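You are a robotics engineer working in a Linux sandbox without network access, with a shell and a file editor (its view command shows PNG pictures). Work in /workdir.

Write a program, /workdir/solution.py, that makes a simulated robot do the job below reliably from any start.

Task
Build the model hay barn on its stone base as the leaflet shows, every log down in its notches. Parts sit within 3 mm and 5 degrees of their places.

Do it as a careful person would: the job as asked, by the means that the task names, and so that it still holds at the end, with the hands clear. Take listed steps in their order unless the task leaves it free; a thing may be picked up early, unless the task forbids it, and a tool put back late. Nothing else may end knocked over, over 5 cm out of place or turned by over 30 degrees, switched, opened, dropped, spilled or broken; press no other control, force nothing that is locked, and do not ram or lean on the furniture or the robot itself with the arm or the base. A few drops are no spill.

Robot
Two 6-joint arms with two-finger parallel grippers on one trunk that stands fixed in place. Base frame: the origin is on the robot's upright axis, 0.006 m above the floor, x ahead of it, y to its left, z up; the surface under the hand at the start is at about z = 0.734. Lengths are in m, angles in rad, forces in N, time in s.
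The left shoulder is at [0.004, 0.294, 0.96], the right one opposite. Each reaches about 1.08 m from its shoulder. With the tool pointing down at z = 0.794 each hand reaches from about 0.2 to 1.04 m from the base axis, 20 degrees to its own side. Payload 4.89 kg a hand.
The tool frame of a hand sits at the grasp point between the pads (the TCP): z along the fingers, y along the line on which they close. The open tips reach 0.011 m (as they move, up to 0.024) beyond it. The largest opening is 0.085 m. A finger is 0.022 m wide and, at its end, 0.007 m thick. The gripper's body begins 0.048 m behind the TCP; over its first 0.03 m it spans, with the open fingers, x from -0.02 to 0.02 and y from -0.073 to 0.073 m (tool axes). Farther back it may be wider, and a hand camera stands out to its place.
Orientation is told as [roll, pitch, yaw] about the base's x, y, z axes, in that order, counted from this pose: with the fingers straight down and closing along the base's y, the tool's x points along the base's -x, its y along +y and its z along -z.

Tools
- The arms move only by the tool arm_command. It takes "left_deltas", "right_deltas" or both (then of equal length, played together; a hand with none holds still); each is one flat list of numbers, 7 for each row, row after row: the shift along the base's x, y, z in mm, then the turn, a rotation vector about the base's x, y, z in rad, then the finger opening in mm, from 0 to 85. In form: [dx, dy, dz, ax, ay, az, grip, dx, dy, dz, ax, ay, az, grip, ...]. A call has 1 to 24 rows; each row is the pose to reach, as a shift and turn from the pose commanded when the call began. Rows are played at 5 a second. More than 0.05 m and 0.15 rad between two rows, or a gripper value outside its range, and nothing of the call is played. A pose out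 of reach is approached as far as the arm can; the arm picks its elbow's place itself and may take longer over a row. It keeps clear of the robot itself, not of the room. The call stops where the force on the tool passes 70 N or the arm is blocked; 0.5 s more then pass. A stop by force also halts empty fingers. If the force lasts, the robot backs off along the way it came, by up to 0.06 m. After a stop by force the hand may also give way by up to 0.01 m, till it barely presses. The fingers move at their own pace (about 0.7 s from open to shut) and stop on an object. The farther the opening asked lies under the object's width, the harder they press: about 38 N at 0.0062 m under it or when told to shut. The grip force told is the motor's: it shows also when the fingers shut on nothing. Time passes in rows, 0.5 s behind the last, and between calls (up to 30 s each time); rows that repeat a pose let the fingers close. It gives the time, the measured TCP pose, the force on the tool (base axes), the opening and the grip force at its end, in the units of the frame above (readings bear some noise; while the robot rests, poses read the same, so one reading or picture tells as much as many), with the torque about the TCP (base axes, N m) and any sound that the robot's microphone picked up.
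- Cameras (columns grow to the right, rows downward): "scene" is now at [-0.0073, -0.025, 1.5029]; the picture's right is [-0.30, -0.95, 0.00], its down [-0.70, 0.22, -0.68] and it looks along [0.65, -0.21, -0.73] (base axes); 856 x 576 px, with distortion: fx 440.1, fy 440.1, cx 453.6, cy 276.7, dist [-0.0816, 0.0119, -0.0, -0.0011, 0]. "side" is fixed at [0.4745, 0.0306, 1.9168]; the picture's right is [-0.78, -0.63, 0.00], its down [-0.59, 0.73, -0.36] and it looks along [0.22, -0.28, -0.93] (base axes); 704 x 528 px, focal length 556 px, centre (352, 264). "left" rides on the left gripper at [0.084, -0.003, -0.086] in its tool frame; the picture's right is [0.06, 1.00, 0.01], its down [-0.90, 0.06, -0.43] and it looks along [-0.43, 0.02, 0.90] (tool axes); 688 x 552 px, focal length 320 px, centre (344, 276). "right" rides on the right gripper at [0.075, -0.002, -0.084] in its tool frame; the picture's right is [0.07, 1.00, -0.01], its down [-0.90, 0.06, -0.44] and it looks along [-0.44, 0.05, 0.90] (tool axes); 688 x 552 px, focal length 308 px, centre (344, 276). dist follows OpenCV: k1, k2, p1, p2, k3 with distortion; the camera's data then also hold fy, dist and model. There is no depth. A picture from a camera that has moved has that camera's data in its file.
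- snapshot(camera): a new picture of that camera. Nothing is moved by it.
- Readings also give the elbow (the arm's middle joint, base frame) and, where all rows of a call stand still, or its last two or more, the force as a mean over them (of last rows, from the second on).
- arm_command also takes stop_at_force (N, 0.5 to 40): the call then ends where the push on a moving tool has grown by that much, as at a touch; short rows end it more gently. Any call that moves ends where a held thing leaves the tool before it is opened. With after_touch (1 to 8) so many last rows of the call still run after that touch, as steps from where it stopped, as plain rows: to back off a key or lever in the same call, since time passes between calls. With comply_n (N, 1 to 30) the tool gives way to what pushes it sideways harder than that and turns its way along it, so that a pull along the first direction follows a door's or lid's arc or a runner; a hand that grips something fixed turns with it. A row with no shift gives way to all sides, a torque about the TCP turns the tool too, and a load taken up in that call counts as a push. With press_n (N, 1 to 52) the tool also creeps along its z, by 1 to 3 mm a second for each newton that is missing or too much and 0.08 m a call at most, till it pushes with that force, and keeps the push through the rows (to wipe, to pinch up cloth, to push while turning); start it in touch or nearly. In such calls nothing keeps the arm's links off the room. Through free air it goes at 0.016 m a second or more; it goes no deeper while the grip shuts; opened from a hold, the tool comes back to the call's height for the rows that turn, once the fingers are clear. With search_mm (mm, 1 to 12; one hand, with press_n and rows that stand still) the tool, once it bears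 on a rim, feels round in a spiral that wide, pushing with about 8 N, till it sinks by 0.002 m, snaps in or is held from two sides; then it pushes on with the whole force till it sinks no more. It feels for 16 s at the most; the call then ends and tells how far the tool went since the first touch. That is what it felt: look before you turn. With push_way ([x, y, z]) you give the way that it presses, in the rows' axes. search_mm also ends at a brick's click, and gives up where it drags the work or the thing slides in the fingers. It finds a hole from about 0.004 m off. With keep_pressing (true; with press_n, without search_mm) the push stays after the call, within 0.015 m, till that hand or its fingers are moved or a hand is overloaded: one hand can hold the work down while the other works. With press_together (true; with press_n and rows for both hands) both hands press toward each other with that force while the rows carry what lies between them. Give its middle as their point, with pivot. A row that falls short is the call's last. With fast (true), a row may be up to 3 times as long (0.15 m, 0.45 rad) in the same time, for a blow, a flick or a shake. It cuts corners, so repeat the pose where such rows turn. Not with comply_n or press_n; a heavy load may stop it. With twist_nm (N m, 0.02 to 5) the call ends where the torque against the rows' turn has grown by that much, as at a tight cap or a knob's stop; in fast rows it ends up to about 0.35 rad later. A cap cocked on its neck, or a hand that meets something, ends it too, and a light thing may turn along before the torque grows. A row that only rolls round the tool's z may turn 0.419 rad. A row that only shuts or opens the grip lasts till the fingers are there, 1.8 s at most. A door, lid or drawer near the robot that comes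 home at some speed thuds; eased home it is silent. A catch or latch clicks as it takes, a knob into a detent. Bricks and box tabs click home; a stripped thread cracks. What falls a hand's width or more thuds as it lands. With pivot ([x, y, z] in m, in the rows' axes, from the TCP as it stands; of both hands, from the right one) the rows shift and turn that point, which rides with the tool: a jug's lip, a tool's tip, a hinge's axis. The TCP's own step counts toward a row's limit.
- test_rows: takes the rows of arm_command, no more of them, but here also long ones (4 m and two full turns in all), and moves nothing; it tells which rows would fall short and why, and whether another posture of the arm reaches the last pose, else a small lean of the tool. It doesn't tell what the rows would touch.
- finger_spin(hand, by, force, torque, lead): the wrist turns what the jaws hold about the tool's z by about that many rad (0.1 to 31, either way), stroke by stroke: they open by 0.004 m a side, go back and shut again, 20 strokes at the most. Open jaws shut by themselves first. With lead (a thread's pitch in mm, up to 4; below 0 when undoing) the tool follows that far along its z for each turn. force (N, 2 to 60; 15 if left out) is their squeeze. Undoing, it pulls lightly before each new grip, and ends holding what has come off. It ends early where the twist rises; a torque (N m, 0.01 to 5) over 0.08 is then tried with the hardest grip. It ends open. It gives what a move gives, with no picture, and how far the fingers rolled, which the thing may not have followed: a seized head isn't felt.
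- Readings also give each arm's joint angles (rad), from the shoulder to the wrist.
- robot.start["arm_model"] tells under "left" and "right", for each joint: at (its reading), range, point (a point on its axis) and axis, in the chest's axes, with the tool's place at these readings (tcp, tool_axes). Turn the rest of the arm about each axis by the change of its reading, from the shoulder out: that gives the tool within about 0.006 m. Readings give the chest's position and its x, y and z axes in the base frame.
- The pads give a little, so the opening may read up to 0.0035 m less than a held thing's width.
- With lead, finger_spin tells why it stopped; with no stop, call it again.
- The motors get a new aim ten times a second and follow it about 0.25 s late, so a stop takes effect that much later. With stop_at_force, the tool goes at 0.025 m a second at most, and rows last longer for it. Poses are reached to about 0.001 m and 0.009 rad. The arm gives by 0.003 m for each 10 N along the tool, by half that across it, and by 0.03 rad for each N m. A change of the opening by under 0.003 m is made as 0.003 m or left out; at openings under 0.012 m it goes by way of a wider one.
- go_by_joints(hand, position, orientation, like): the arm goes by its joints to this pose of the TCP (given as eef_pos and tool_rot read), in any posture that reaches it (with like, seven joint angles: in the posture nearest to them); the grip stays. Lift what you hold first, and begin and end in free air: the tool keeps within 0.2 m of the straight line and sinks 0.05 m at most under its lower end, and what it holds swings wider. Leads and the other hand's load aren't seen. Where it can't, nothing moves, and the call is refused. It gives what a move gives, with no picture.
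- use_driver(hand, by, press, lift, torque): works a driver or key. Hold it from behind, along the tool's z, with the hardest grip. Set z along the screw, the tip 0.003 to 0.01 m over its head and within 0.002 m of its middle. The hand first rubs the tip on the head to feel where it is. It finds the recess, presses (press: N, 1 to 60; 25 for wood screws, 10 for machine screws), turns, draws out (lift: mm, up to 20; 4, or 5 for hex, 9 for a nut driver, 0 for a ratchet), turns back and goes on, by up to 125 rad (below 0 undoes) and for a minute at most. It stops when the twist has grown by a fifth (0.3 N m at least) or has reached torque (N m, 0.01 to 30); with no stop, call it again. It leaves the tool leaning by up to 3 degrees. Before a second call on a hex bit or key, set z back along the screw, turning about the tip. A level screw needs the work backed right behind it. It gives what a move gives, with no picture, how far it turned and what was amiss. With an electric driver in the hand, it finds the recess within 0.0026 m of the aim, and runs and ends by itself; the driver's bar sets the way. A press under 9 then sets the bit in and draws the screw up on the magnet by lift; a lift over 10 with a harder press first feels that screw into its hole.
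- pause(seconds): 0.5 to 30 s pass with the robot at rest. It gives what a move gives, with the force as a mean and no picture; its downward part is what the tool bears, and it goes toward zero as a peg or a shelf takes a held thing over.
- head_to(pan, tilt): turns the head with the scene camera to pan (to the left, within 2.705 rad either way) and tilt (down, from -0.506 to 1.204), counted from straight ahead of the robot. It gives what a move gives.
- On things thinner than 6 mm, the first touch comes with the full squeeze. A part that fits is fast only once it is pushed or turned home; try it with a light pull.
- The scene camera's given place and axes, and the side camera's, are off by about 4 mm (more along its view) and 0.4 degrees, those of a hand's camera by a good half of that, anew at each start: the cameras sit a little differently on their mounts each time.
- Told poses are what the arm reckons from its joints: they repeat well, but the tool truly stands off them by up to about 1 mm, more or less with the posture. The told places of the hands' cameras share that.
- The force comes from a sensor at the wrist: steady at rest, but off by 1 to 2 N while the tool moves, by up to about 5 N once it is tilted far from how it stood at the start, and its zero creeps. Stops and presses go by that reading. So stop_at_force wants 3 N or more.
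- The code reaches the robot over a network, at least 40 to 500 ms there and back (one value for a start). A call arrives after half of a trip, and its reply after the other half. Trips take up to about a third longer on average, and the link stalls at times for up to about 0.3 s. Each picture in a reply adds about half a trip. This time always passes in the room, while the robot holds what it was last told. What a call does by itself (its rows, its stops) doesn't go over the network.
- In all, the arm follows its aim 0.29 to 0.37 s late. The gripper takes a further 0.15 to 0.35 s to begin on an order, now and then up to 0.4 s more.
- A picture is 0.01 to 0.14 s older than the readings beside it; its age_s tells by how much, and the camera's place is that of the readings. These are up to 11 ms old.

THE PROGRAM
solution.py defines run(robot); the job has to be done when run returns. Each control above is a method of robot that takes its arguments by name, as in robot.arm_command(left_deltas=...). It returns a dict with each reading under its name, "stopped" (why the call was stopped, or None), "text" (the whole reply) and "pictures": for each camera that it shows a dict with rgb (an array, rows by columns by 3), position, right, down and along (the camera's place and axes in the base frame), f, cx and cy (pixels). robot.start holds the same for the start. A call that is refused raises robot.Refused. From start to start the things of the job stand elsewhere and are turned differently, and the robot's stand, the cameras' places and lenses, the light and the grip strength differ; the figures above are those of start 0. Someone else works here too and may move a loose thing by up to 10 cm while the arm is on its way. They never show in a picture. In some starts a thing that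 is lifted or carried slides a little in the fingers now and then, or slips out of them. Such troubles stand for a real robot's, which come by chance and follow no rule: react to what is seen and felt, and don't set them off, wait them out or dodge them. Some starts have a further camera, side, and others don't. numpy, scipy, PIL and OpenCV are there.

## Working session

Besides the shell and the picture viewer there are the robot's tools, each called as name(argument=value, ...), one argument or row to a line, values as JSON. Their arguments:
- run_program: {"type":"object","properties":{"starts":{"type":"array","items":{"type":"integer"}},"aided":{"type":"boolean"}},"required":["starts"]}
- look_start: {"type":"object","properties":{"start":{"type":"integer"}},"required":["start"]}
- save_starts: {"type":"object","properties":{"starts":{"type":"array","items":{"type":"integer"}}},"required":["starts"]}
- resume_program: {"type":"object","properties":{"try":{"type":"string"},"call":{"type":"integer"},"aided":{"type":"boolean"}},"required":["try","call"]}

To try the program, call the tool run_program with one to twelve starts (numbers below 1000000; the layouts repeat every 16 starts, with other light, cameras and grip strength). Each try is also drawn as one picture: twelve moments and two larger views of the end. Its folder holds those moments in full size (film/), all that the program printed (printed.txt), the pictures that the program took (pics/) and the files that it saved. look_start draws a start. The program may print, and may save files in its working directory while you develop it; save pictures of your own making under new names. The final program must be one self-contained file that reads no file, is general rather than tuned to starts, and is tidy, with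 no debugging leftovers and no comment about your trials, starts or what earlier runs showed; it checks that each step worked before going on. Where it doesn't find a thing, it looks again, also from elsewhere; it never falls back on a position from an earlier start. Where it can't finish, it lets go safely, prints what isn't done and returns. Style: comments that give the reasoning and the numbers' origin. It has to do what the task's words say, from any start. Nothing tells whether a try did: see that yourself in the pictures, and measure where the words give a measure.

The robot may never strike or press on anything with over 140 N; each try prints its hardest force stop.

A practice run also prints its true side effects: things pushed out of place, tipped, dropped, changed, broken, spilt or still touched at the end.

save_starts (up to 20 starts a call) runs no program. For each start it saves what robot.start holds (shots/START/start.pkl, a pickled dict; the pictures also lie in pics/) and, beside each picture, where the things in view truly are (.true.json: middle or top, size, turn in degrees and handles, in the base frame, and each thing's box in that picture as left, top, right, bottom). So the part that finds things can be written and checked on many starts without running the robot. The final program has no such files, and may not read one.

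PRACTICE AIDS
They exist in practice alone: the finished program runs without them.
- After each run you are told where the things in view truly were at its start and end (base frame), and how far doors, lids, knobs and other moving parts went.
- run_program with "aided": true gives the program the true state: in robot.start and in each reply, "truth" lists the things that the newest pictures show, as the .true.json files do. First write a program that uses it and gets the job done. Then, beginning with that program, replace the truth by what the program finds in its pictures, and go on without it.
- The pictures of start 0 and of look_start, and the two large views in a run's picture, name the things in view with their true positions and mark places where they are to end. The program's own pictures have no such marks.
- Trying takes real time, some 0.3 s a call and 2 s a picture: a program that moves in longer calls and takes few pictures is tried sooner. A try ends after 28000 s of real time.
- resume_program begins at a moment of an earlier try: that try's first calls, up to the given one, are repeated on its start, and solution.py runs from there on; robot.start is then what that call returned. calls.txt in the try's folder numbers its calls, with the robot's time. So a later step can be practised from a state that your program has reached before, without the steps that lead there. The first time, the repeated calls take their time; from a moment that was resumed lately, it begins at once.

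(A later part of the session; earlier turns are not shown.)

```bash
cd /workdir && cat src/40_table.py
```

```text
# --------------------------------------------------------------------------
# What lies where on the table
# --------------------------------------------------------------------------

TOLD_HEIGHT = 734.0   # good for a first look only: the true height is measured on the base
TABLE_SIZE = 850, 1190   # its depth and width, as measured in the head's pictures
CELL = 2.5            # the spacing of the grids that are laid over the table top
IN_PLACE = 2.2        # the task allows 3 mm; the rest is left for the error of measuring


def plane_grid(T, low, high):
    """Points in the x-y plane of pose T, as an array of shape rows x columns x 3."""
    x, y = np.meshgrid(*(np.arange(a, b, CELL) for a, b in zip(low, high)), indexing="ij")
    return apply(T, np.stack([x, y, 0 * x], -1))


def profile(points, angle, half_range):
    """How many points lie at each distance along a level direction, and these distances."""
    counts, bounds = np.histogram(points[:, :2] @ (np.cos(angle), np.sin(angle)),
                                  int(2 * half_range / CELL), (-half_range, half_range))
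    return gaussian_filter1d(counts.astype(float), 1.0), bounds[:-1] + CELL / 2


def strongest_bar(points):
    """A level pose along the narrow strip that holds the most of these points."""
    middle = points.mean(0)
    strips = []
    for angle in np.arange(0.5, 180, 2) * DEG:
        counts, offsets = profile(points - middle, angle + np.pi / 2, 300)
        contrast = gaussian_filter1d(counts, 2) - 0.6 * gaussian_filter1d(counts, 7)
        strips.append((contrast.max(), angle, offsets[contrast.argmax()]))
    _, angle, offset = max(strips)
    T = pose(middle, Z * angle) @ pose(Y * offset)
    local = apply(inv(T), points)
    along = np.sort(local[abs(local[:, 1]) < 8, 0])
    run = max(np.split(along, np.flatnonzero(np.diff(along) > 8) + 1), key=len)
    return T @ pose(X * (run[0] + run[-1]) / 2), (run[-1] - run[0]) / 2


def off_place(shape, T, place):
    """How far a part at T lies from where it would at `place`: the worst of its
    corners, along each of the place's axes, and whichever way round fits best."""
    corners = shape.middle + 0.7 * (shape.corners - shape.middle)   # drawn in to about the notches
    return min((abs(apply(inv(place) @ P, corners) - corners).max(0) for P in alike(shape, T)), key=norm)


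def seat_error(shape, T, place):
    lengthwise, across, height = off_place(shape, T, place)
    return max(np.hypot(lengthwise, across), height)


class Part:
    """A loose part; `grain` is the mm per pixel of the picture that placed it."""

    def __init__(self, shape, T, grain=0.0):
        self.shape, self.T, self.grain = shape, max(alike(shape, T), key=lambda P: P[2, 2]), grain

    @property
    def middle(self):
        return apply(self.T, self.shape.middle)

    def overlaps(self, other):
        spine = apply(self.T, self.shape.middle + np.outer(np.linspace(-1, 1, 15), X * self.shape.half_length))
        slack = 3 * max(self.grain, other.grain) + 3
        return (other.shape.distance(apply(inv(other.T), spine)) < slack).mean() > 0.4


class Table:
    """The table top, the leaflet, the barn as far as it is built, and the loose parts."""

    def __init__(self, picture):
        """A first idea of it all, from a picture of the head's camera."""
        ahead = plane_grid(pose(Z * TOLD_HEIGHT), (450, -500), (950, 300))
        self.head_colours, self.head_error = View(picture, camera_pose(picture)).colours(ahead), SAME
        self.find_top(self.head_view(picture), TOLD_HEIGHT)
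        self.head_colours = self.head_view(picture).colours(self.cells)
        self.barn, self.built, self.loose = self.find_base(self.head_view(picture)), [(BASE, SAME)], []

    def head_view(self, picture):
        return View(picture, self.head_error @ camera_pose(picture), self.head_colours)

    def align(self, picture):
        """Once a hand's camera has measured the base, that tells the
        table's height and how far the head's camera is off."""
        view = self.head_view(picture)
        seen = best_of(view, self.built, self.barn, grid((30, 2), (30, 2)))
        seen, _ = fit([view], self.built, seen, (3, 3, 0.1, 0.001, 0.001, 0.01))
        self.head_error = pose(self.barn[:3, 3] - seen[:3, 3])
        self.find_top(self.head_view(picture), self.barn[2, 3])

    @property
    def cells(self):
        return plane_grid(self.top, self.low, self.high)

    @property
    def height(self):
        return self.top[2, 3]

    def on_top(self, points, inset):
        local = apply(inv(self.top), points)[..., :2]
        return ((local > self.low + inset) & (local < self.high - inset)).all(-1)

    def find_top(self, view, height):
        """The top's edges are where the count of blue cells jumps, which it
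        does most sharply when counting square to them."""
        cells = plane_grid(pose(Z * height), (200, -1200), (1600, 1000))
        pixels = view.project(cells)
        blue = cells[view.shows(pixels) & (abs(sample(view.warmth, pixels)) < 0.12)]

        def edges(angle, size):
            counts, distances = profile(blue, angle, 1800)
            jumps = gaussian_filter1d(counts, 2, order=1)
            spans = range(int((size - 30) / CELL), int((size + 30) / CELL))
            return max((pairs.max(), *distances[pairs.argmax() + np.array([0, span])])
                       for span in spans for pairs in [jumps[:-span] - jumps[span:]])

        outlines = {angle: np.array([edges(angle, TABLE_SIZE[0]), edges(angle + np.pi / 2, TABLE_SIZE[1])])
                    for angle in np.arange(-30, 30, 0.5) * DEG}
        angle = max(outlines, key=lambda a: outlines[a][:, 0].sum())
        self.top, (_, self.low, self.high) = pose(Z * height, Z * angle), outlines[angle].T
        self.find_leaflet(view)

    def find_leaflet(self, view):
        """The leaflet is the big white patch at the back.  With the wall behind it, it is kept as an obstacle."""
        cells = self.cells
        pixels = view.project(cells)
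        light, warmth = sample(view.light, pixels), sample(view.warmth, pixels)
        white = (light > 1.15 * np.median(light)) & (abs(warmth - GREY) < 0.22)
        white[:len(cells) * 2 // 3] = False
        patch = apply(inv(self.top), cells[largest_patch(grown(~grown(~white, 1), 3))])
        foot = patch[:, 0].min() - CELL
        near = patch[patch[:, 0] < foot + 60, 1]
        # It leans back by over 15 degrees; counting on 12 leaves some room.
        card = prism(1, (near.min(), near.max()), [(foot, 0), (foot + 64, 300), (foot + 200, 300), (foot + 200, 0)])
        wall = block((self.high[0], self.high[0] + 100), (self.low[1], self.high[1]), (0, 600))
        self.backdrop = Shape("leaflet and wall", [card, wall], spacing=10.0)

    def find_base(self, view):
        """Roughly where the base lies: its two sills are light grey bars on a dark plate."""
        cells = self.cells + Z * (SILL_TOP - 3)
        pixels = view.project(cells)
        light = np.log(sample(view.light, pixels) + 10)
        bars = cv2.morphologyEx(light, cv2.MORPH_TOPHAT, np.ones((17, 17), np.uint8)).clip(0, 0.5)
        bars *= (abs(sample(view.warmth, pixels) - 0.38) < 0.18) & self.against_top(view, cells)
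        found = []
        for angle in np.arange(0, 180, 3) * DEG:
            x, y, _ = abs(plane_grid(turned(Z, -angle), (-150, -150), (151, 151))).transpose(2, 0, 1)
            pattern = ((x < 95) & (abs(y - SIDE_WALL) < LOG / 2)) - 0.3 * ((x < 120) & (y < 85))
            score = cv2.filter2D(bars, -1, pattern, borderType=cv2.BORDER_CONSTANT)
            found.append((score.max(), angle, score.argmax()))
        _, angle, cell = max(found)
        T = self.top @ turned(Z, angle)
        T[:2, 3] = cells.reshape(-1, 3)[cell, :2]
        return T

    def against_top(self, view, points):
        """Which points are seen against the table top, not the leaflet or the wooden walls."""
        rays = points - view.eye
        back = inv(self.top)
        hidden = self.backdrop.hides(apply(back, view.eye), apply(back, points.reshape(-1, 3)))
        return (self.on_top(view.eye + rays * (self.height - view.eye[2]) / rays[..., 2:], 12)
                & ~hidden.reshape(points.shape[:-1]))

    def standing(self):
        """The barn's pieces as (shape, pose in the base frame)."""
        return [(shape, self.barn @ inner) for shape, inner in self.built]

    def lying(self, but=None):
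        return [(part.shape, part.T) for part in self.loose if part is not but]

    def next_step(self):
        """The shape that the leaflet asks for next and its free seats, or None when the barn is built."""
        for shape, seats in STEPS:
            free = [seat for seat in seats if not any(seat is taken for _, taken in self.built)]
            if free:
                return shape, free
        return None

    def bearers(self):
        """The slice of `built` that the next part goes on: the course below, or the gables and the ridge log."""
        shape = self.next_step()[0]
        end = len(self.built) - (self.built[-1][0] is shape)
        return slice(max(end - (3 if shape is PANEL else 2), 0), end)

    def counts(self):
        return Counter(shape for shape, _ in self.built + self.lying())

    def missing(self):
        return KIT - self.counts()

    def is_askew(self, part):
        """Whether a part doesn't simply stand on the table the right way up."""
        return part.T[2, 2] < np.cos(6 * DEG) or part.T[2, 3] > self.height + 4

    def all_in_sight(self, view, shape, T):
        """With a piece of it hidden, a long log could pass for a short one."""
        spine = apply(T, shape.middle + np.outer(np.linspace(-1.12, 1.12, 15), X * shape.half_length))
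        hidden = any(s.hides(apply(inv(P), view.eye), apply(inv(P), spine)).any() for s, P in self.standing())
        return view.shows(view.project(spine)).all() and not hidden

    def observe(self, view):
        """Bring the list of loose parts up to date with a picture.  Returns
        the places where it shows wood that is no part standing on the table."""
        open_view = view.clear & ~grown(view.paint(self.standing()) > 0, 2)

        def gone(part):
            slack = int(3 * max(part.grain / view.grain(part.middle), 1)) + 1
            seen = open_view & (view.paint([(part.shape, part.T)]) > 0)
            bare = seen & ~grown((view.warmth > 0.25) | ~open_view, slack)
            return view.shows(view.project(part.middle)) and bare.sum() > max(0.15 * seen.sum(), 30)

        self.loose = [part for part in self.loose if not gone(part)]
        # What was only seen coarsely, and shows better in this picture, is found anew.
        coarse = [part for part in self.loose if part.grain > max(view.grain(part.middle), 1.3)
                  and self.all_in_sight(view, part.shape, part.T)]
        self.loose = [part for part in self.loose if part not in coarse]
        open_view &= ~grown(view.paint(self.lying()) > 0, 1)
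        puzzling = self.find_parts(view, open_view, 0.56, 0.5)
        if GABLE in self.missing():
            # Gables may be hardly warmer than the leaflet or a panel's board.  Then their edges must tell.
            open_view &= ~grown(view.paint([(self.backdrop, self.top)]) > 0, 4)
            puzzling += self.find_parts(view, open_view, 0.36, 0.72)
        self.loose += [old for old in coarse if not any(old.overlaps(part) for part in self.loose)]
        return [place for place in puzzling if clearance(place[None], self.standing() + self.lying())[0] > LOG]

    def find_parts(self, view, open_view, least_warmth, least_support):
        """Add the parts that explain the warm bars in `open_view`, and strike
        them out there.  Returns the places of the bars that are left."""
        cells = self.cells + Z * 14   # about the height at which a log is widest
        pixels, puzzling = view.project(cells), []
        wood = view.shows(pixels) & (sample(view.warmth * open_view, pixels) > least_warmth)
        wood[wood] = self.against_top(view, cells[wood])
        while (patch := largest_patch(wood)).sum() * CELL ** 2 > 700:
            seed, half_length = strongest_bar(cells[patch])
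            wood &= (abs(apply(inv(seed), cells))[..., :2] > (half_length + 3, LOG / 2)).any(2)
            if half_length < SHORT.half_length / 2:
                continue
            seed[2, 3] = self.height
            shape, T, support = identify(view, seed, open_view, self.standing() + self.lying())
            if support > least_support and self.on_top(T[:3, 3], 10):
                open_view &= view.paint([(shape, T)]) == 0
                wood &= sample(1.0 * grown(~open_view, 2), pixels) < 0.5
                part = Part(shape, T, view.grain(apply(T, shape.middle)))
                if self.all_in_sight(view, shape, T) and not any(part.overlaps(other) for other in self.loose):
                    self.loose.append(part)
                    continue
            puzzling.append(seed[:3, 3])
        return puzzling

    def sort_out(self, views, place):
        """Like observe, but for parts that lie anyhow round `place`, from pictures taken side by side."""
        floor = plane_grid(pose((*place[:2], self.height)), (-230, -230), (230, 230))
        points, in_sight, wooden = wood_surface(views, floor)
        eye = views[0].eye

        def gone(shape, T):
            # Seen through: the rays that should end on it go on by more than the depth's noise.
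            def hits(ends):
                return shape.hides(apply(inv(T), eye), apply(inv(T), ends[::3, ::3][in_sight[::3, ::3]])).sum()

            rays = unit(points - eye)
            return hits(points - 9 * rays * wooden[..., None]) > 0.3 * hits(points + 300 * rays) + 10

        self.loose = [part for part in self.loose if not gone(part.shape, part.T)]
        fallen = [i for i, piece in enumerate(self.standing()) if i and gone(*piece)]
        if fallen:
            self.loose += [Part(*piece) for i, piece in enumerate(self.standing())
                           if i > fallen[0] and i not in fallen]
            del self.built[fallen[0]:]
        stray = in_sight & wooden & self.against_top(views[0], points)
        while self.missing():
            known = self.standing() + self.lying()
            stray[stray] = clearance(points[stray], known) > 7
            patch = largest_patch(stray & grown(~grown(~stray, 2), 4))
            if patch.sum() * (CELL / 2) ** 2 < 900:
                break
            warmth = np.median(sample(views[0].warmth, views[0].project(points))[patch])
            found = [entry for shape in self.missing() if abs(shape.solids[0].warmth - warmth) < 0.35
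                     for entry in lay_into(views, shape, points[patch], known) if entry[0] > 0.45]
            LOG_("  stray", patch.sum(), round(warmth, 2), [(e[1].name, desc(e[2]), round(e[0], 2)) for e in [likeliest(views[0], found, known)]] if found else None)
            if found:
                self.loose.append(Part(*likeliest(views[0], found, known)[1:]))
            else:
                stray &= ~patch
        # What was hit may have been nudged.
        for part in self.loose:
            T, support = fit(views[1:], [(part.shape, SAME)], part.T, (3, 3, 1, 0.02, 0.01, 0.03),
                             self.standing() + self.lying(part), colour_reach=(6,))
            if support > 0.6:
                part.T = T
        # What lies in a seat whose turn it is needn't be laid again.
        for part in sorted(self.loose, key=lambda part: part.T[2, 3] + 100 * (part.shape is PANEL)):
            shape, seats = self.next_step() or (None, [])
            for seat in seats:
                if part.shape is shape and seat_error(shape, part.T, self.barn @ seat) < IN_PLACE:
                    self.loose.remove(part)
                    self.built.append((shape, seat))


def clearance(points, things):
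    """How far each point lies from the nearest of these (shape, pose) pairs."""
    return np.min([shape.distance(apply(inv(T), points)) for shape, T in things], axis=0)


def identify(view, seed, open_view, others):
    """Which part, standing about along `seed`, explains the picture best:
    its shape, its pose, and the support of its edges (0 if its colours are wrong)."""
    tried = []
    for shape in KIT:
        pieces = [(shape, SAME)]
        T = best_of(view, pieces, seed, grid((36, 3), (8, 2), FIXED, FIXED, FIXED, (3 * DEG, 1.5 * DEG)), others)
        T, support = fit([view], pieces, T, (8, 4, 0.7, 0.003, 0.003, 0.05), others, colour_reach=(8, 4))
        expected = view.paint([(shape, T)])
        inside = open_view & (expected > 0)
        seen, expected = view.warmth[inside], cv2.GaussianBlur(expected, (0, 0), 1.4)[inside]
        if shape is GABLE and len(seen):
            expected *= np.clip(np.percentile(seen, 60) / PALE_WOOD, 0.6, 1)
        gain = np.sum(seen - abs(seen - expected) - 1.0 * (seen < 0.15))
        # Wood where a panel has its grey board is some other part.
        gain -= np.sum(seen > expected + 0.35)
        tried.append((gain * (0.5 + support), shape, T, support * (gain > 0.6 * expected.sum())))
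    return max(tried, key=lambda found: found[0])[1:]


def lay_into(views, shape, points, others):
    """Lay a part into points on its surface.  Returns for each way up that is tried: a score
    from 0 to 1 for how well it fits these points and the pictures, its shape and its pose."""
    points = points[::len(points) // 300 + 1]
    bar = strongest_bar(points)[0]
    own = abs(apply(inv(bar), points)[:, 1]) < LOG
    girth = norm((shape.high - shape.middle)[1:]) + 4
    for _ in range(5):
        middle = points[own].mean(0)
        axis = np.linalg.svd(points[own] - middle, full_matrices=False)[2][0]
        off_axis = norm(np.cross(points - middle, axis), axis=1)
        own = off_axis <= max(girth, np.percentile(off_axis, 30))
    ends = np.percentile((points[own] - middle) @ axis, (1, 99))
    # The points lie on the side that faces the camera, so the part's middle is behind them.
    frame = along(middle + axis * ends.mean() + 9 * unit(middle - views[0].eye), axis)
    unseen, tried = 6 + 2 * round(abs(shape.half_length - np.ptp(ends) / 2) / 2), []

    def gaps(T):
        return shape.distance(apply(inv(T), points) + shape.middle)

    for roll in range(0, 180 if shape in LOGS else 360, 30):
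        # Things come to rest on a face far more often than on an edge.
        on_face = roll % 90 == 0
        free, T = 0.01 if on_face else 0.2, frame @ turned(X, roll * DEG)
        for cutoff in (12, 6):
            T = nudged(T, solve(lambda x: gaps(nudged(T, x)), 0.05 * own, (4, 8, 8, free, 0.1, 0.1), cutoff))
        spine = along(T[:3, 3], T[:3, 0])
        pieces = [(shape, inv(spine) @ T @ pose(-shape.middle))]
        moves = grid((unseen, 2), (4, 2), (4, 2), FIXED, FIXED, (8 * DEG * on_face, 2 * DEG))
        spine = best_of(views[0], pieces, spine, moves, others)
        spine, support = fit(views[1:], pieces, spine, (4, 4, 4, free, 0.05, 0.05), others, (6,), (4, 3, 2))
        T = spine @ pieces[0][1]
        on_surface = np.mean(abs(gaps(T @ pose(shape.middle))) < 5)
        tried.append((support * min(on_surface + 0.25, 1) * (1 if on_face else 0.88), shape, T))
    return tried
```

```bash
cd /workdir && sed -n 1,280p src/60_job.py
```

```text
# --------------------------------------------------------------------------
# The job
# --------------------------------------------------------------------------

TOUCH = 4.0       # N: just over the noise of a moving wrist sensor, and too little to shift the base
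WELL_IN = 2.7     # this near to its seat a part is past the notches' bevels, and drops home when let go
PATIENCE = 120    # steps of work; the barn takes 17 to 25 when nothing goes wrong


class Setback(Exception):
    """A step didn't work out.  With `place`, things there have to be looked at anew."""

    def __init__(self, message, place=None):
        super().__init__(message)
        self.place = place


class BarnSetback(Setback):
    """A setback after which the barn itself has to be looked at anew."""


class Builder:
    def __init__(self, robot):
        self.robot = robot
        self.arms = [Arm(robot, "left"), Arm(robot, "right")]
        self.table = self.planner = None
        self.grasps = {}         # how each arm last took hold of a part
        self.doubts = []         # places that have to be looked at anew
        self.barn_in_doubt = False
        self.tries = Counter()   # how often each seat has been tried
        self.unfound = None      # the parts that the last search of the table didn't turn up
        self.dead_ends = 0

    # ---- moving about

    def go(self, arm, goal, opening=None):
        opening = arm.opening if opening is None else opening
        way = self.planner.way(arm, goal, opening)
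        arrived = way and arm.follow(way, opening)
        self.check_load(arm)
        if not arrived:
            raise Setback(f"the {arm.side} arm didn't get through")

    def travel(self, arm, goal, opening=None):
        self.park(self.planner.other(arm))
        self.go(arm, goal, opening)

    def park(self, arm):
        if norm(arm.aim - arm.rest) > 20:
            self.go(arm, arm.rest)

    def check_load(self, arm):
        if arm.load and arm.width < BOARD_TOP / 2:
            (shape, held), arm.load = arm.load, None
            LOG_("drop at", desc(arm.tool), "barn", desc(inv(self.table.barn) @ arm.tool))
            raise Setback(f"a {shape.name} slipped out", apply(arm.tool @ held, shape.middle))

    # ---- finding things

    def head_picture(self, pan):
        self.robot.head_to(pan=pan, tilt=0.8)
        return self.robot.snapshot(camera="scene")["pictures"]["scene"]

    def survey(self):
        """Find the table and the base."""
        for arm in self.arms:
            calibrated = arm.calibrate_on_fingers()
            arm.move(arm.rest)
            if not (calibrated or arm.calibrate_on_fingers()):
                print(f"the {arm.side} camera doesn't make out its fingers; going by its told place")
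        for pan in (-0.2, 0.1, -0.5):
            picture = self.head_picture(pan)
            self.table = Table(picture)
            self.planner = Planner(self.table, self.arms)
            if self.find_barn():
                self.table.align(picture)
                self.table.observe(self.table.head_view(picture))
                self.measure_base()
                return
            for arm in self.arms:
                self.park(arm)
        raise Setback("the stone base is nowhere to be seen")

    def measure_base(self):
        """Each hand measures the base from several sides.  The arms are off their told poses by about
        a millimetre, each in its own way; from here on they go by the mean of what they have seen."""
        table, seen = self.table, {}
        for arm in self.arms:
            matches = []
            for height, roll in ((200, -2), (200, 0), (200, 2), (120, 1.5), (120, 0), (120, -1.5)):
                T = arm.viewpoint(table.barn[:3, 3], height, 0) @ turned(Z, roll)
                if self.planner.is_clear(arm, T, 85, self.planner.obstacles(), 20):
                    self.travel(arm, T, 85)
                    view = arm.look(table)
                    T = best_of(view, table.built, table.barn, grid((6, 1), (6, 1), (4, 2)))
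                    T, support = fit([view], table.built, T, (2, 2, 2, 0.01, 0.01, 0.01), reach=(4, 3, 2))
                    matches += [view.match(BASE, T, 2)] if support > 0.65 else []
            if matches:
                seen[arm] = arm.calibrate_on_base(matches, table.barn)
        if seen:
            table.barn = level(np.mean([T for T, _ in seen.values()], 0))
            table.top[2, 3] = table.barn[2, 3]
        for arm, (T, runout) in seen.items():
            arm.correct((table.barn - T)[:3, 3], runout)

    def look_at(self, point):
        arm, T = self.planner.lookout(point)
        self.travel(arm, T, None if arm.load else 85)
        return arm, arm.look(self.table)

    def find_barn(self):
        """Measure from above where the barn stands.  Returns whether it was found."""
        table = self.table
        near = grid((27, 3), (27, 3), (20, 5), FIXED, FIXED, (4 * DEG, 2 * DEG))
        # Someone may have moved it by up to 10 cm.
        far = grid((112, 4), (112, 4), FIXED, FIXED, FIXED, (30 * DEG, 3 * DEG))
        for aside, moves in ((0, [near]), (0, [far, near]), (70, [far, near]), (-70, [far, near])):
            arm, view = self.look_at(table.barn[:3, 3] + aside * Y)
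            T = table.barn
            for batch in moves:
                T = best_of(view, table.built, T, batch, arm.carried())
            T, support = fit([view], table.built, T, (3, 3, 5, 0.002, 0.002, 0.03), arm.carried(), reach=(5, 3, 2))
            LOG_("base", desc(T), round(support, 2))
            # Many of the walls' edges lie in deep shade, so a barn never shows as well as its bare base.
            if support > (0.55 if table.built[1:] else 0.68):
                # Anything less is the lean of the walls, or is better measured by see_barn.
                if seat_error(BASE, T, table.barn) > 4:
                    table.barn = level(T)
                return True
        return False

    def take_stock(self):
        """See every part from near, and look all over the table for any that are still missing."""
        table, seen_from = self.table, []
        cells = table.cells
        spots = [cells[int(i * len(cells)), int(j * cells.shape[1])]
                 for j in (0.87, 0.62, 0.38, 0.13) for i in (0.75, 0.47, 0.18)]
        while True:
            coarse = [part.middle for part in table.loose if part.grain > 1.6]
            to_see = [place for place in coarse if all(norm((place - p)[:2]) > 40 for p in seen_from)]
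            if to_see:
                # From left to right, so that each arm comes out only once.
                first = max(to_see, key=lambda place: place[1])
                place = np.mean([place for place in to_see if norm(place - first) < 250], 0)
                place = first if any(norm(place - p) < 40 for p in seen_from) else place
            elif table.missing() and spots:
                place = spots.pop(0)
            else:
                return
            seen_from.append(place)
            puzzling = table.observe(self.look_at(place)[1])
            LOG_("stock", place, len(coarse), len(table.loose), puzzling)
            for odd in puzzling:
                if table.missing() and not to_see and norm((odd - place)[:2]) < 220:
                    self.study(odd)

    def study(self, place):
        """Find out how things lie round a place, however they may have fallen."""
        arm, view = self.look_at(place)
        views, middle = [view], arm.aim
        for shift in (X, Y, -X, -Y):
            self.go(arm, arm.drawn_in(middle @ pose(45 * shift)))
            views.append(arm.look(self.table))
        self.table.sort_out(views, place)
        LOG_("studied", place, len(self.table.loose), len(self.table.built), [s.name for s in self.table.missing()])

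    def see_part(self, view, part):
        """Measure a loose part from near.  Returns whether the picture bears it out."""
        others, found = self.table.standing() + self.table.lying(part), []
        askew = self.table.is_askew(part)
        spread = (3, 3, 1.5, 0.05, 0.02, 0.03) if askew else (3, 3, 0.5, 0.003, 0.003, 0.03)
        moves = grid((30, 1), (4, 1)) if askew else grid((36, 1), (14, 1), FIXED, FIXED, FIXED, (3 * DEG, DEG))
        frame = along(part.middle, part.T[:3, 0])
        attitude = inv(frame) @ part.T @ pose(part.shape.middle)
        # From afar, a log's length or the side that it lies on may have been mistaken.
        for shape, roll in itertools.product(LOGS, (0, np.pi / 2)) if part.shape in LOGS else [(part.shape, 0)]:
            pieces = [(shape, attitude @ turned(X, roll) @ pose(-shape.middle))]
            T, support = fit([view], pieces, best_of(view, pieces, frame, moves, others), spread, others, reach=(4, 3, 2))
            found.append((support, shape, T @ pieces[0][1]))
        support, shape, T = likeliest(view, found, others)
        LOG_(" pick", askew, shape is part.shape, desc(inv(part.T) @ T), [round(entry[0], 2) for entry in found])
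        if support > 0.62:
            part.shape, part.T, part.grain = shape, Part(shape, T).T, 0.0
        return support > 0.62

    def see_load(self, arm):
        """Returns a picture from this hand, in which its load has been measured."""
        view = arm.look(self.table)
        if not self.measure_load(arm, view):
            raise Setback(f"the {arm.load[0].name} can't be made out in the fingers")
        return view

    def measure_load(self, arm, view):
        """Find how the part sits in the fingers, where it may have slid or swung.  Returns whether that worked."""
        (shape, held), others = arm.load, self.table.standing()
        pads = pose(Z * (tip_reach(arm.width) - 8))
        pieces, found = [(shape, inv(pads) @ held)], []
        slid = grid((12, 1), FIXED, (14, 2), FIXED, (12 * DEG, 2 * DEG))
        # This near to the camera, a millimetre is up to five pixels.
        fine = grid((1, 0.5), (1.5, 0.5), (2, 1), FIXED, (2 * DEG, DEG), (2 * DEG, DEG))
        crooked = grid(FIXED, FIXED, (14, 2), (28 * DEG, 4 * DEG), (36 * DEG, 3 * DEG))
        lengthwise = np.array([pose(shift * held[:3, 0]) for shift in range(-100, 101)])
        for moves, spread in (([fine, slid, lengthwise, fine], (2, 0.5, 2, 0.01, 0.04, 0.01)),
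                              ([crooked, lengthwise, crooked, slid, fine], (2, 1, 2, 0.05, 0.04, 0.03))):
            T = view.tool @ pads
            for batch in moves:
                T = best_of(view, pieces, T, batch, others)
            T, support = fit([view], pieces, T, spread, others, reach=(5, 3, 2))
            LOG_("  held", desc(inv(held) @ inv(view.tool) @ T @ pieces[0][1]), round(support, 2), round(arm.width, 1))
            found.append((support, inv(view.tool) @ T @ pieces[0][1]))
            if support > 0.8:
                break
        support, held = max(found, key=lambda entry: entry[0])
        if support > 0.6:
            arm.load = shape, held
            return True
        # It may have slipped out this very moment; then the fingers shut now.
        arm.grip(0)
        self.check_load(arm)
        return False

    def see_barn(self, view, others):
        """Measure the base, and the timbers that bear the next part.  The walls may lean a little, since
        the notches have play, so what is returned is the barn's pose as these timbers tell it."""
        table = self.table
        standing, bearers = table.standing(), table.bearers()
        T = best_of(view, table.built, table.barn, grid((4, 1), (4, 1), FIXED, FIXED, FIXED, (DEG, DEG)), others)
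        top, support = fit([view], table.built[bearers], T, (2, 2, 0.25, 0.001, 0.001, 0.02),
                           standing[:bearers.start] + standing[bearers.stop:] + others)
        base, base_support = fit([view], table.built[:1], table.barn, (0.5, 0.5, 0.05, 1e-4, 1e-4, 0.003),
                                 standing[1:] + others, reach=(5, 3, 2))
        in_sight = len(view.edges(BASE, base, standing[1:] + others)[0]) > 80
        LOG_("  base", desc(inv(table.barn) @ base)[[0, 1, 2, 5]], round(base_support, 2), in_sight, "lean", desc(inv(table.barn) @ top)[[0, 1, 2, 5]], round(support, 2))
        if support < 0.5:
            raise BarnSetback("the barn doesn't look as it should")
        if in_sight and base_support > 0.6:
            # The base may creep a little as it is built on.  The mean damps the error of one picture.
            table.barn = level((table.barn + raised(base, table.height - base[2, 3])) / 2)
        return top

    # ---- taking a part

    def close_on(self, arm, goal, grasp, shape):
        """Go the last bit to the goal and shut the fingers, or else come back."""
        start = arm.aim
        if arm.move(goal, step=5, stop_at_force=TOUCH + 1):
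            arm.grip(0)
            LOG_("  gripped", arm.reply["clock"], round(arm.width, 1), arm.force)
            # The pads give by up to 3.5 mm.
            if arm.width > BOARD_TOP / 2 and abs(arm.width - grasp.width) < 5:
                self.grasps[arm] = grasp
                return
            arm.grip(max(grasp.opening, min(arm.width + 6, 85)))
        arm.move(start, step=10)
        self.planner.failed.append(goal)
        raise Setback(f"the fingers didn't get hold of the {shape.name}", goal[:3, 3])

    def approach(self, arm, part, goal, opening):
        """Hover over the goal and measure the part from there, since it may have been moved."""
        table, hover = self.table, backed_off(goal, HOVER)
        # Wide open, the fingers hide less of the part.
        wide = self.planner.is_clear(arm, hover, 70, self.planner.obstacles(part), 4)
        self.travel(arm, hover, max(opening, 70) if wide else opening)
        view = arm.look(table)
        if not self.see_part(view, part):
            table.loose.remove(part)
            table.observe(view)
            self.planner.failed.append(goal)
            moved = not table.missing() and not any(part.overlaps(other) for other in table.loose)
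            table.loose = [other for other in table.loose if not part.overlaps(other)]
            raise Setback(f"the {part.shape.name} doesn't lie as it did", None if moved else part.middle)
        table.observe(view)

    def slide(self, move):
        arm, part, expected = move.arm, move.part, move.part.middle
        self.approach(arm, part, move.tool, 0)
        goal = pose(part.middle - expected) @ move.tool
        arm.move(raised(goal, HOVER / 2), opening=0)
```

```bash
cd /workdir && sed -n 280,530p src/60_job.py; cat dev/wrap.py dev/dv.py dev/lean.py dev/ed.py dev/lg.sh dev/lv.sh dev/show.py
```

```text
        arm.move(raised(goal, HOVER / 2), opening=0)
        touched = self.lower(arm, goal, -Z)
        LOG_("  touch", desc(inv(goal) @ arm.tool), (arm.tool - goal)[:3, 3], arm.force)
        if touched and (arm.tool - goal)[2, 3] < 5:
            # The arm gives by 0.3 mm for each newton, so this presses with about 4 N more.
            goal = raised(arm.tool, -1.2)
            arm.play([goal] + arm.line(goal, pose(move.shift) @ goal, 5), stop_at_force=15)
            LOG_("  slid", (arm.tool - goal)[:3, 3], arm.force)
            part.T = pose((arm.tool - goal)[:3, 3] * (1, 1, 0)) @ part.T
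        self.planner.failed.append(move.tool)
        arm.move(arm.drawn_in(raised(arm.aim, HOVER)), step=10)
        self.table.loose = [other for other in self.table.loose if other is not part]
        self.doubts.append(part.middle)

    def pick(self, move):
        arm, grasp, table, shape = move.arm, move.grasp, self.table, move.part.shape
        planned = move.start @ grasp.tool
        self.approach(arm, move.part, planned, grasp.opening)
        goal = min(alike(shape, move.part.T), key=lambda T: norm(turn_between(T, move.start))) @ grasp.tool
        if not (move.part.shape is shape and norm(turn_between(goal, planned)) < 10 * DEG and arm.reaches(goal, -4)
                and self.planner.is_clear(arm, goal, grasp.opening, self.planner.obstacles(move.part), 0.5)):
            raise Setback(f"the {shape.name} needs another grasp")
        arm.move(backed_off(goal, HOVER - 8), opening=grasp.opening)
        self.close_on(arm, goal, grasp, shape)
        table.loose = [part for part in table.loose if part is not move.part]
        arm.load = shape, inv(grasp.tool)
        arm.move(arm.drawn_in(raised(goal, HOVER)), step=15)
        self.check_load(arm)
        self.see_load(arm)

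    def hand_over(self, giver):
        """Pass a part that was taken by its side or back to the other hand.  Returns that arm."""
        taker, shape, opening = self.planner.other(giver), giver.load[0], self.grasps[giver].opening
        plan = self.planner.meeting(giver, giver.load, opening)
        if plan is None:
            raise Setback(f"the {shape.name} can't be passed on as it is held")
        grasp, taking, T = plan
        LOG_(" hand over", grasp.params, desc(T))
        self.travel(giver, T @ inv(giver.load[1]))
        self.go(taker, T @ taking @ pose(-Z * HOVER), grasp.opening)
        self.see_load(giver)
        goal = giver.tool @ giver.load[1] @ taking
        if too_close(hand_shape(opening), giver.tool, hand_shape(grasp.opening), goal, 2):
            raise Setback(f"the {shape.name} has slid too far to be passed on")
        taker.move(goal @ pose(-Z * 35), step=10)
        self.close_on(taker, goal, grasp, shape)
        giver.grip(opening)
        giver.load, taker.load = None, (shape, inv(taking))
        giver.move(giver.aim @ pose(-Z * HOVER), step=10)
        self.park(giver)
        self.see_load(taker)
        return taker

    # ---- putting it down

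    def lower(self, arm, goal, way):
        """Come down along `way`, slowly over the last bit, till the part bears.  Returns whether it does."""
        near, beyond = pose(-14 * way) @ goal, pose(5 * way) @ goal
        free = arm.play(arm.line(arm.aim, near, 4) + arm.line(near, beyond, 1.5), stop_at_force=TOUCH)
        self.check_load(arm)
        return not free

    def let_go(self, arm, distance):
        arm.grip(self.grasps[arm].opening)
        arm.load = None
        arm.settle()
        arm.move(arm.drawn_in(backed_off(arm.aim, distance)), step=10)

    def set_down(self, arm):
        shape, held = arm.load
        spot = self.planner.free_spot(arm, self.grasps[arm].face)
        if spot is None:
            raise Setback(f"there is no room to set the {shape.name} down")
        self.travel(arm, raised(spot @ inv(held), HOVER))
        # If the part can't be made out, the table is found by touch alone.
        seen = self.measure_load(arm, arm.look(self.table))
        hover = arm.aim
        self.lower(arm, spot @ inv(arm.load[1]), -Z)
        if seen and apply(arm.tool @ arm.load[1], shape.corners)[:, 2].min() > self.table.height + 10:
            arm.move(hover, step=10)
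            self.planner.taken.append((shape, spot))
            raise BarnSetback(f"something lies where the {shape.name} was to be set down", spot[:3, 3])
        LOG_("  put", desc(spot), desc(inv(spot) @ arm.tool @ arm.load[1]), arm.force)
        self.let_go(arm, HOVER)
        part = Part(shape, spot)
        if not self.see_part(arm.look(self.table), part):
            raise Setback(f"the {shape.name} didn't stay as it was set down", part.middle)
        self.table.loose.append(part)

    def lower_anywhere(self, arm):
        """The last resort: feel the way straight down, so that the part doesn't fall when it is let go."""
        self.lower(arm, arm.drawn_in(raised(arm.aim, self.table.height + LOG - arm.aim[2, 3])), -Z)
        self.let_go(arm, HOVER)

    def seat(self, move):
        arm, table, shape = move.arm, self.table, move.part.shape
        inner, top, down = inv(table.barn) @ move.end, table.barn, -(table.barn @ move.seat)[:3, 2]

        def tool_at(height, aside=0 * X):
            return pose(-height * down) @ top @ inner @ pose(aside) @ inv(arm.load[1])

        def too_high():
            return off_place(shape, arm.tool @ arm.load[1], top @ inner)[2]

        self.travel(arm, arm.drawn_in(tool_at(OVER_SEAT)))
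        # A notch takes a part from 1 mm off.  If that isn't enough, the aim is moved by as much.
        for aside in (0 * X, Y, -Y, X, -X):
            view = self.see_load(arm)
            top = self.see_barn(view, arm.carried())
            if not (arm.reaches(tool_at(0), -8) and self.planner.is_clear(
                    arm, tool_at(0), move.grasp.opening, self.planner.obstacles(), 0)):
                raise Setback(f"the {shape.name} has slid too far in the fingers")
            borne = self.lower(arm, tool_at(0, aside), down)
            LOG_("  down", desc(inv(top @ inner) @ arm.tool @ arm.load[1]), arm.force)
            if too_high() > WELL_IN:
                # It may only have slid down in the fingers on the way.
                self.see_load(arm)
            if WELL_IN < too_high() < 2 * NOTCH_DEPTH and shape is not PANEL:
                # Caught on a notch's bevel: pushed gently and free to give way, it slides in.
                arm.play([arm.aim] * 8, press_n=8, comply_n=1, push_way=down.tolist())
                arm.settle()
                self.check_load(arm)
                LOG_("  push", desc(inv(top @ inner) @ arm.tool @ arm.load[1]), arm.force)
            if borne and too_high() <= WELL_IN:
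                break
            arm.move(tool_at(OVER_SEAT, aside), step=10)
        else:
            raise BarnSetback(f"the {shape.name} doesn't go down")
        # Moved to its very place while still in hand, the part sets the walls under it upright.
        now, place = arm.tool @ arm.load[1], table.barn @ move.seat
        shift = -apply(inv(place), now[:3, 3]) * (1, 1, 0)
        if norm(shift) > 0.5 and off_place(shape, now, place)[2] < NOTCH_DEPTH:
            arm.play([pose(place[:3, :3] @ shift.clip(-2, 2)) @ arm.aim] * 2)
            LOG_("  shift", shift, apply(inv(place), (arm.tool @ arm.load[1])[:3, 3]), arm.force)
        self.let_go(arm, OVER_SEAT)
        self.tries[id(move.seat)] += 1
        self.check_seat(arm.look(table), shape, move.seat)

    def check_seat(self, view, shape, seat):
        """Count a part as built if the picture shows it in its seat, else as loose."""
        table = self.table
        top = self.see_barn(view, [(shape, table.barn @ seat)])
        T = best_of(view, [(shape, SAME)], top @ seat, grid((8, 1), (2, 1)), table.standing())
        T, support = fit([view], [(shape, SAME)], T, (2, 2, 3, 0.02, 0.04, 0.02), table.standing(), reach=(6, 3, 2))
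        error = seat_error(shape, T, table.barn @ seat)
        LOG_("  done", desc(inv(table.barn @ seat) @ T), round(support, 2), round(error, 1))
        if support < 0.62:
            raise BarnSetback(f"the {shape.name} isn't in its seat")
        # Laying it a third time wouldn't better a part that is just within the task's measure.
        if error > (IN_PLACE if self.tries[id(seat)] < 2 else 3):
            table.loose.append(Part(shape, T))
            raise Setback(f"the {shape.name} is {error:.1f} mm off its place")
        table.built.append((shape, seat))

    # ---- the whole barn

    def work(self):
        """Do the most pressing thing.  Returns whether there is more to do."""
        table = self.table
        loaded = [arm for arm in self.arms if arm.load]
        if self.barn_in_doubt:
            # Nothing can be planned, or even set down, without knowing where it stands.
            self.find_barn()
            self.barn_in_doubt = False
            self.doubts.append(table.barn[:3, 3])
        elif loaded:
            self.set_down(loaded[0])
        elif self.doubts:
            self.study(self.doubts.pop())
        elif table.next_step() is None:
            # With the hands off it, the barn must still stand as it was built.
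            if self.find_barn():
                return False
            self.dead_ends += 1
            self.study(table.barn[:3, 3])
        elif self.unfound is None or table.missing() - self.unfound:
            self.take_stock()
            if table.missing():
                self.study(table.barn[:3, 3])
            self.unfound = table.missing()
        elif move := self.planner.next_move():
            self.carry_out(move)
        else:
            # Before giving up, everything that matters is looked at and tried afresh.
            self.dead_ends += 1
            self.planner.failed.clear()
            self.unfound = None
            suspect = [table.next_step()[0], *(table.counts() - KIT)]
            for part in table.loose[:]:
                if part.shape in suspect:
                    table.loose.remove(part)
                    self.doubts.append(part.middle)
        return self.dead_ends < 3

    def carry_out(self, move):
        if isinstance(move, Slide):
            LOG_("slide", move.part.shape.name, move.arm.side, desc(move.tool), move.shift)
            self.slide(move)
            return
        LOG_(move.part.shape.name, move.arm.side, move.grasp.params, move.start[:2, 3].round(), "seat" if move.seat is not None else "table", move.arm.reply["clock"])
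        self.pick(move)
        if move.seat is not None:
            self.seat(move)
        else:
            self.set_down(self.hand_over(move.arm) if move.grasp.face else move.arm)

    def build(self):
        for _ in range(PATIENCE):
            try:
                if not self.work():
                    return
            except Setback as setback:
                print(setback)
                self.doubts += [] if setback.place is None else [setback.place]
                self.barn_in_doubt |= isinstance(setback, BarnSetback)

    def finish(self):
        """Put down what is still in hand, bring the hands clear, and tell what isn't done."""
        for arm in sorted(self.arms, key=lambda arm: not arm.load):
            for step in [self.set_down, self.lower_anywhere]:
                with suppress(Setback, self.robot.Refused):
                    if arm.load:
                        step(arm)
            try:
                self.park(arm)
            except Setback:
                arm.move(arm.drawn_in(backed_off(arm.aim, 2 * HOVER)), step=10)
        undone = KIT - Counter(shape for shape, _ in self.table.built)
        if undone:
            print("Not on the barn:", ", ".join(f"{count} x {shape.name}" for shape, count in undone.items()))
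        else:
            print("The barn is built.")


def run(robot):
    builder = Builder(robot)
    try:
        builder.survey()
        builder.build()
    except (Setback, robot.Refused) as trouble:
        print("Giving up:", trouble)
    builder.finish()


import pickle as _pk, time as _time, traceback as _tb
np.set_printoptions(precision=1,suppress=True,linewidth=170)
def desc(T): return np.r_[T[:3,3],Rotation.from_matrix(T[:3,:3]).as_euler('xyz',degrees=True)]
_log=[];_views=[]
def LOG_(*a): _log.append(' '.join(str(x) for x in a))
_print=print
def print(*a): LOG_('!!',*a);_print(*[str(x)[:50] for x in a[:2]])
def _state(tb): return dict(top=tb.top.copy(),low=tb.low,high=tb.high,barn=tb.barn.copy(),backdrop=[s.corners for s in tb.backdrop.solids],loose=[(q.shape.name,q.T,q.grain) for q in tb.loose],built=[(s.name,T) for s,T in tb.built])
def _rec(v,tb,colours,opening,load,side):
    p=dict(v.picture);p['rgb']=cv2.imencode('.png',p['rgb'])[1]
    _views.append(dict(picture=p,camera=v.camera,tool=v.tool,colours=colours,opening=opening,side=side,load=load and (load[0].name,load[1]),table=_state(tb) if hasattr(tb,'loose') else None));LOG_(f'      [view {len(_views)-1} {side}]')
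_look=Arm.look
def _look2(self,table):
    v=_look(self,table);_rec(v,table,self.colours,self.width,self.load,self.side);return v
Arm.look=_look2
_obs=Table.observe
def _obs2(self,view,*a,**k):
    if view.tool is None:_rec(view,self,self.head_colours,0,None,'head')
    return _obs(self,view,*a,**k)
Table.observe=_obs2
class _Spy:
    def __init__(s,r): s.r=r;s.n=0
    def __getattr__(s,k):
        f=getattr(s.r,k)
        if k in('start','Refused'): return f
        def g(**kw):
            d=f(**kw);s.n+=1;st=d.get('stopped') or ''
            extra=[l for l in d['text'].split('\n') if not l.startswith(('clock','left_','right_','chest','head pan','taken')) and 'changed by as much' not in l and 'joints allow' not in l and l.strip()]
            if extra: LOG_('    call',s.n,d.get('clock'),d.get('left_grip_width'),d.get('right_grip_width'),' | '.join(extra)[:400])
            return d
        return g
_run=run
def run(robot):
    t=_time.process_time()
    try: _run(_Spy(robot))
    except Exception: LOG_(_tb.format_exc());_print(_tb.format_exc()[-700:])
    LOG_('cpu',_time.process_time()-t)
    open('log.txt','w').write('\n'.join(_log)+'\n')
    for i in range(0,len(_views),10): _pk.dump(_views[i:i+10],open(f'views{i//10:02d}.pkl','wb'))
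import glob, json, pickle, sys, os, time
exec(''.join(open(f).read() for f in sorted(glob.glob('/workdir/src/*.py'))))
np.set_printoptions(precision=2,suppress=True,linewidth=170)
def loadpk(f):
    return list(pickle.load(open(f,'rb'))['pictures'].items())[0]
def loadpng(f):
    p=json.load(open(f[:-4]+'.json')); p['rgb']=cv2.imread(f)[...,::-1].copy(); return p
def toolT(d,h):
    T=pose(np.array(d[h+'_eef_pos'])*1000); T[:3,:3]=Rotation.from_euler('xyz',d[h+'_tool_rot']).as_matrix()@np.diag([-1.,1,-1]); return T
def mounts(s):
    d=pickle.load(open(f'/workdir/shots/{s}/start.pkl','rb'))
    return {h:inv(toolT(d,h))@camera_pose(d['pictures'][h]) for h in ('left','right')}
def mkview(p,mount,opening=85):
    C=camera_pose(p); return View(p,C,tool=C@inv(mount),opening=opening)
def draw(view,items,scale=2,res=True):
    im=cv2.resize(view.picture['rgb'][...,::-1],None,fx=scale,fy=scale,interpolation=cv2.INTER_CUBIC)
    cs,_=cv2.findContours(cv2.resize((~view.clear).astype(np.uint8),None,fx=scale,fy=scale,interpolation=0),cv2.RETR_LIST,cv2.CHAIN_APPROX_SIMPLE)
    cv2.drawContours(im,cs,-1,(255,0,255),1)
    for i,(s,T) in enumerate(items):
        m=view.match(s,T,2,items[:i]+items[i+1:]); r=m.misses(T)
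        for q,e,w in zip(view.project(apply(T,m.points)),r,m.weight):
            cv2.circle(im,tuple(np.rint(((q+.5)*scale-.5)*8).astype(int).tolist()),8 if scale>1 else 4,(255,128,0) if w<.1 else (0,255,0) if abs(e)<.9 else (0,0,255),-1,cv2.LINE_AA,3)
    return im
def flatpose(x,y,z,yaw): return pose((x,y,z),Z*yaw*DEG)
def desc(T): return np.r_[T[:3,3],Rotation.from_matrix(T[:3,:3]).as_euler('xyz',degrees=True)]
SH={'short log':SHORT,'long log':LONG,'gable':GABLE,'roof panel':PANEL,'barn base':BASE}
def truth(s):
    th={}
    for f in glob.glob(f'/workdir/shots/{s}/pics/*.true.json'):
        for t in json.load(open(f))['things']: th[(t['name'],tuple(t['centre']))]=t
    return [(SH[t['name']],flatpose(t['centre'][0]*1000,t['centre'][1]*1000,t['foot_top_z'][0]*1000,t['yaw'])) for t in th.values()]
STARTS=sorted(int(x) for x in os.listdir('/workdir/shots'))
COL={'short log':(255,0,0),'long log':(0,0,255),'gable':(0,255,0),'roof panel':(255,0,255)}
def drawmap(view,tb,scale=1):
    im=cv2.resize(view.picture['rgb'][...,::-1],None,fx=scale,fy=scale,interpolation=cv2.INTER_CUBIC)
    for sh,T in [(p.shape,p.T) for p in tb.loose]+tb.standing()+[(tb.backdrop,tb.top)]:
        for q in view.edges(sh,T)[1]: cv2.circle(im,tuple(np.rint((q+.5)*scale-.5).astype(int).tolist()),0,COL.get(sh.name,(0,255,255)),-1)
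    c=tb.cells
    for q in view.project(np.vstack([c[0],c[-1],c[:,0],c[:,-1]]))[::3].clip(-1e4,1e4): cv2.circle(im,tuple(np.rint(q*scale).astype(int).tolist()),1,(255,255,255),-1)
    return im
def score(tb,th):
    miss=[];err=[0];used=[]
    for sh,T in th:
        if sh is BASE: continue
        c=[p for p in tb.loose if p.shape is sh and norm(p.T[:2,3]-T[:2,3])<25]
        if c: err.append(norm(c[0].T[:2,3]-T[:2,3]));used.append(c[0])
        else: miss.append((sh.name,T[:2,3].round().tolist()))
    return f"n {[sum(p.shape is s for p in tb.loose) for s in (SHORT,LONG,GABLE,PANEL)]} err med {np.median(err):.1f} max {max(err):.1f} miss {miss}"
def LOG_(*a): print(*a)
SH['stone base']=BASE
def mktable(d):
    tb=Table.__new__(Table);tb.top,tb.low,tb.high,tb.barn=d['top'],d['low'],d['high'],d['barn'];tb.backdrop=Shape('b',[Convex(c) for c in d['backdrop']],10.)
    tb.built=[(SH[n],T) for n,T in d['built']];tb.loose=[Part(SH[n],T,g) for n,T,g in d['loose']];return tb
def rec(run,i):
    d=pickle.load(open(glob.glob(f'/workdir/runs/{run}/views{i//10:02d}.pkl')[0],'rb'))[i%10];d['picture']['rgb']=cv2.imdecode(d['picture']['rgb'],1)
    return View(d['picture'],d['camera'],d['colours'],d['tool'],d['opening']),mktable(d['table']),d
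import re,sys
import numpy as np
def nums(s): return [float(x) for x in re.findall(r'-?\d+\.\d*',s)]
for run in sys.argv[1:]:
    print(run);line=''
    for l in open(f'/workdir/runs/{run}/log.txt'):
        n=nums(l)
        if ' seat ' in l and not l.startswith('!!'):
            if 'L' in line[2:]: print(line)
            line=l[0]+l.split()[2 if l[0]!='g' else 1][0].upper()
        elif l.startswith('  base'): line+=(' B%+.1f%+.1f'%(n[0],n[1]) if 'True' in l else ' '*10)+' L%+.1f%+.1f%+.1f y%+.1f'%tuple(n[5:9])
        elif l.startswith('  down'): line+=' D%+.1f%+.1f%+.1f'%tuple(n[:3])
        elif l.startswith('  push'): line+=' P%+.1f'%n[2]
        elif l.startswith('  done'): line+=' E%.1f'%n[-1]
    print(line)
def sub(f,a,b,n=1):
    s=open(f).read(); assert a in s,(f,a); open(f,'w').write(s.replace(a,b,n))
def between(f,a,b,new):
    s=open(f).read(); i=s.index(a); j=s.index(b,i) if b else len(s); open(f,'w').write(s[:i]+new+s[j:])
G,V,A,T,P,J=['/workdir/src/'+n+'.py' for n in ('10_geometry','20_vision','30_arm','40_table','50_plan','60_job')]
# lg.sh run  -> log without views and gaps
grep -v "\[view\| gap " runs/$1/log.txt | sed 's/  */ /g; s/np.float64//g; s/np.float32//g; s/array//g' | cut -c1-${2:-150}
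grep -v " gap \|stock" runs/$1/log.txt | sed 's/  */ /g; s/np.float64//g; s/np.float32//g; s/array//g' | tr '\n' '~' | sed 's/~ \[view \([0-9]*\) [a-z]*\]/ v\1/g' | tr '~' '\n' | cut -c1-${2:-130}
exec(open('/workdir/dev/dv.py').read())
# show.py out cols run:i ...   draws the recorded table state and load on each view
ims=[]
for a in sys.argv[3:]:
    run,i=a.split(':');v,tb,d=rec(run+'/' if 'start' in run else run,int(i)) if 0 else rec(run,int(i))
    im=drawmap(v,tb)
    if d['load']:
        for q in v.edges(SH[d['load'][0]],v.tool@d['load'][1])[1]: cv2.circle(im,tuple(np.rint(q).astype(int).tolist()),1,(0,255,0),-1)
    im=cv2.resize(im,(688,552));cv2.putText(im,a,(5,20),0,.6,(0,255,255),2);ims.append(im)
c=int(sys.argv[2]);ims+=[0*ims[0]]*(-len(ims)%c)
cv2.imwrite(sys.argv[1],np.vstack([np.hstack(ims[i:i+c]) for i in range(0,len(ims),c)]))
```

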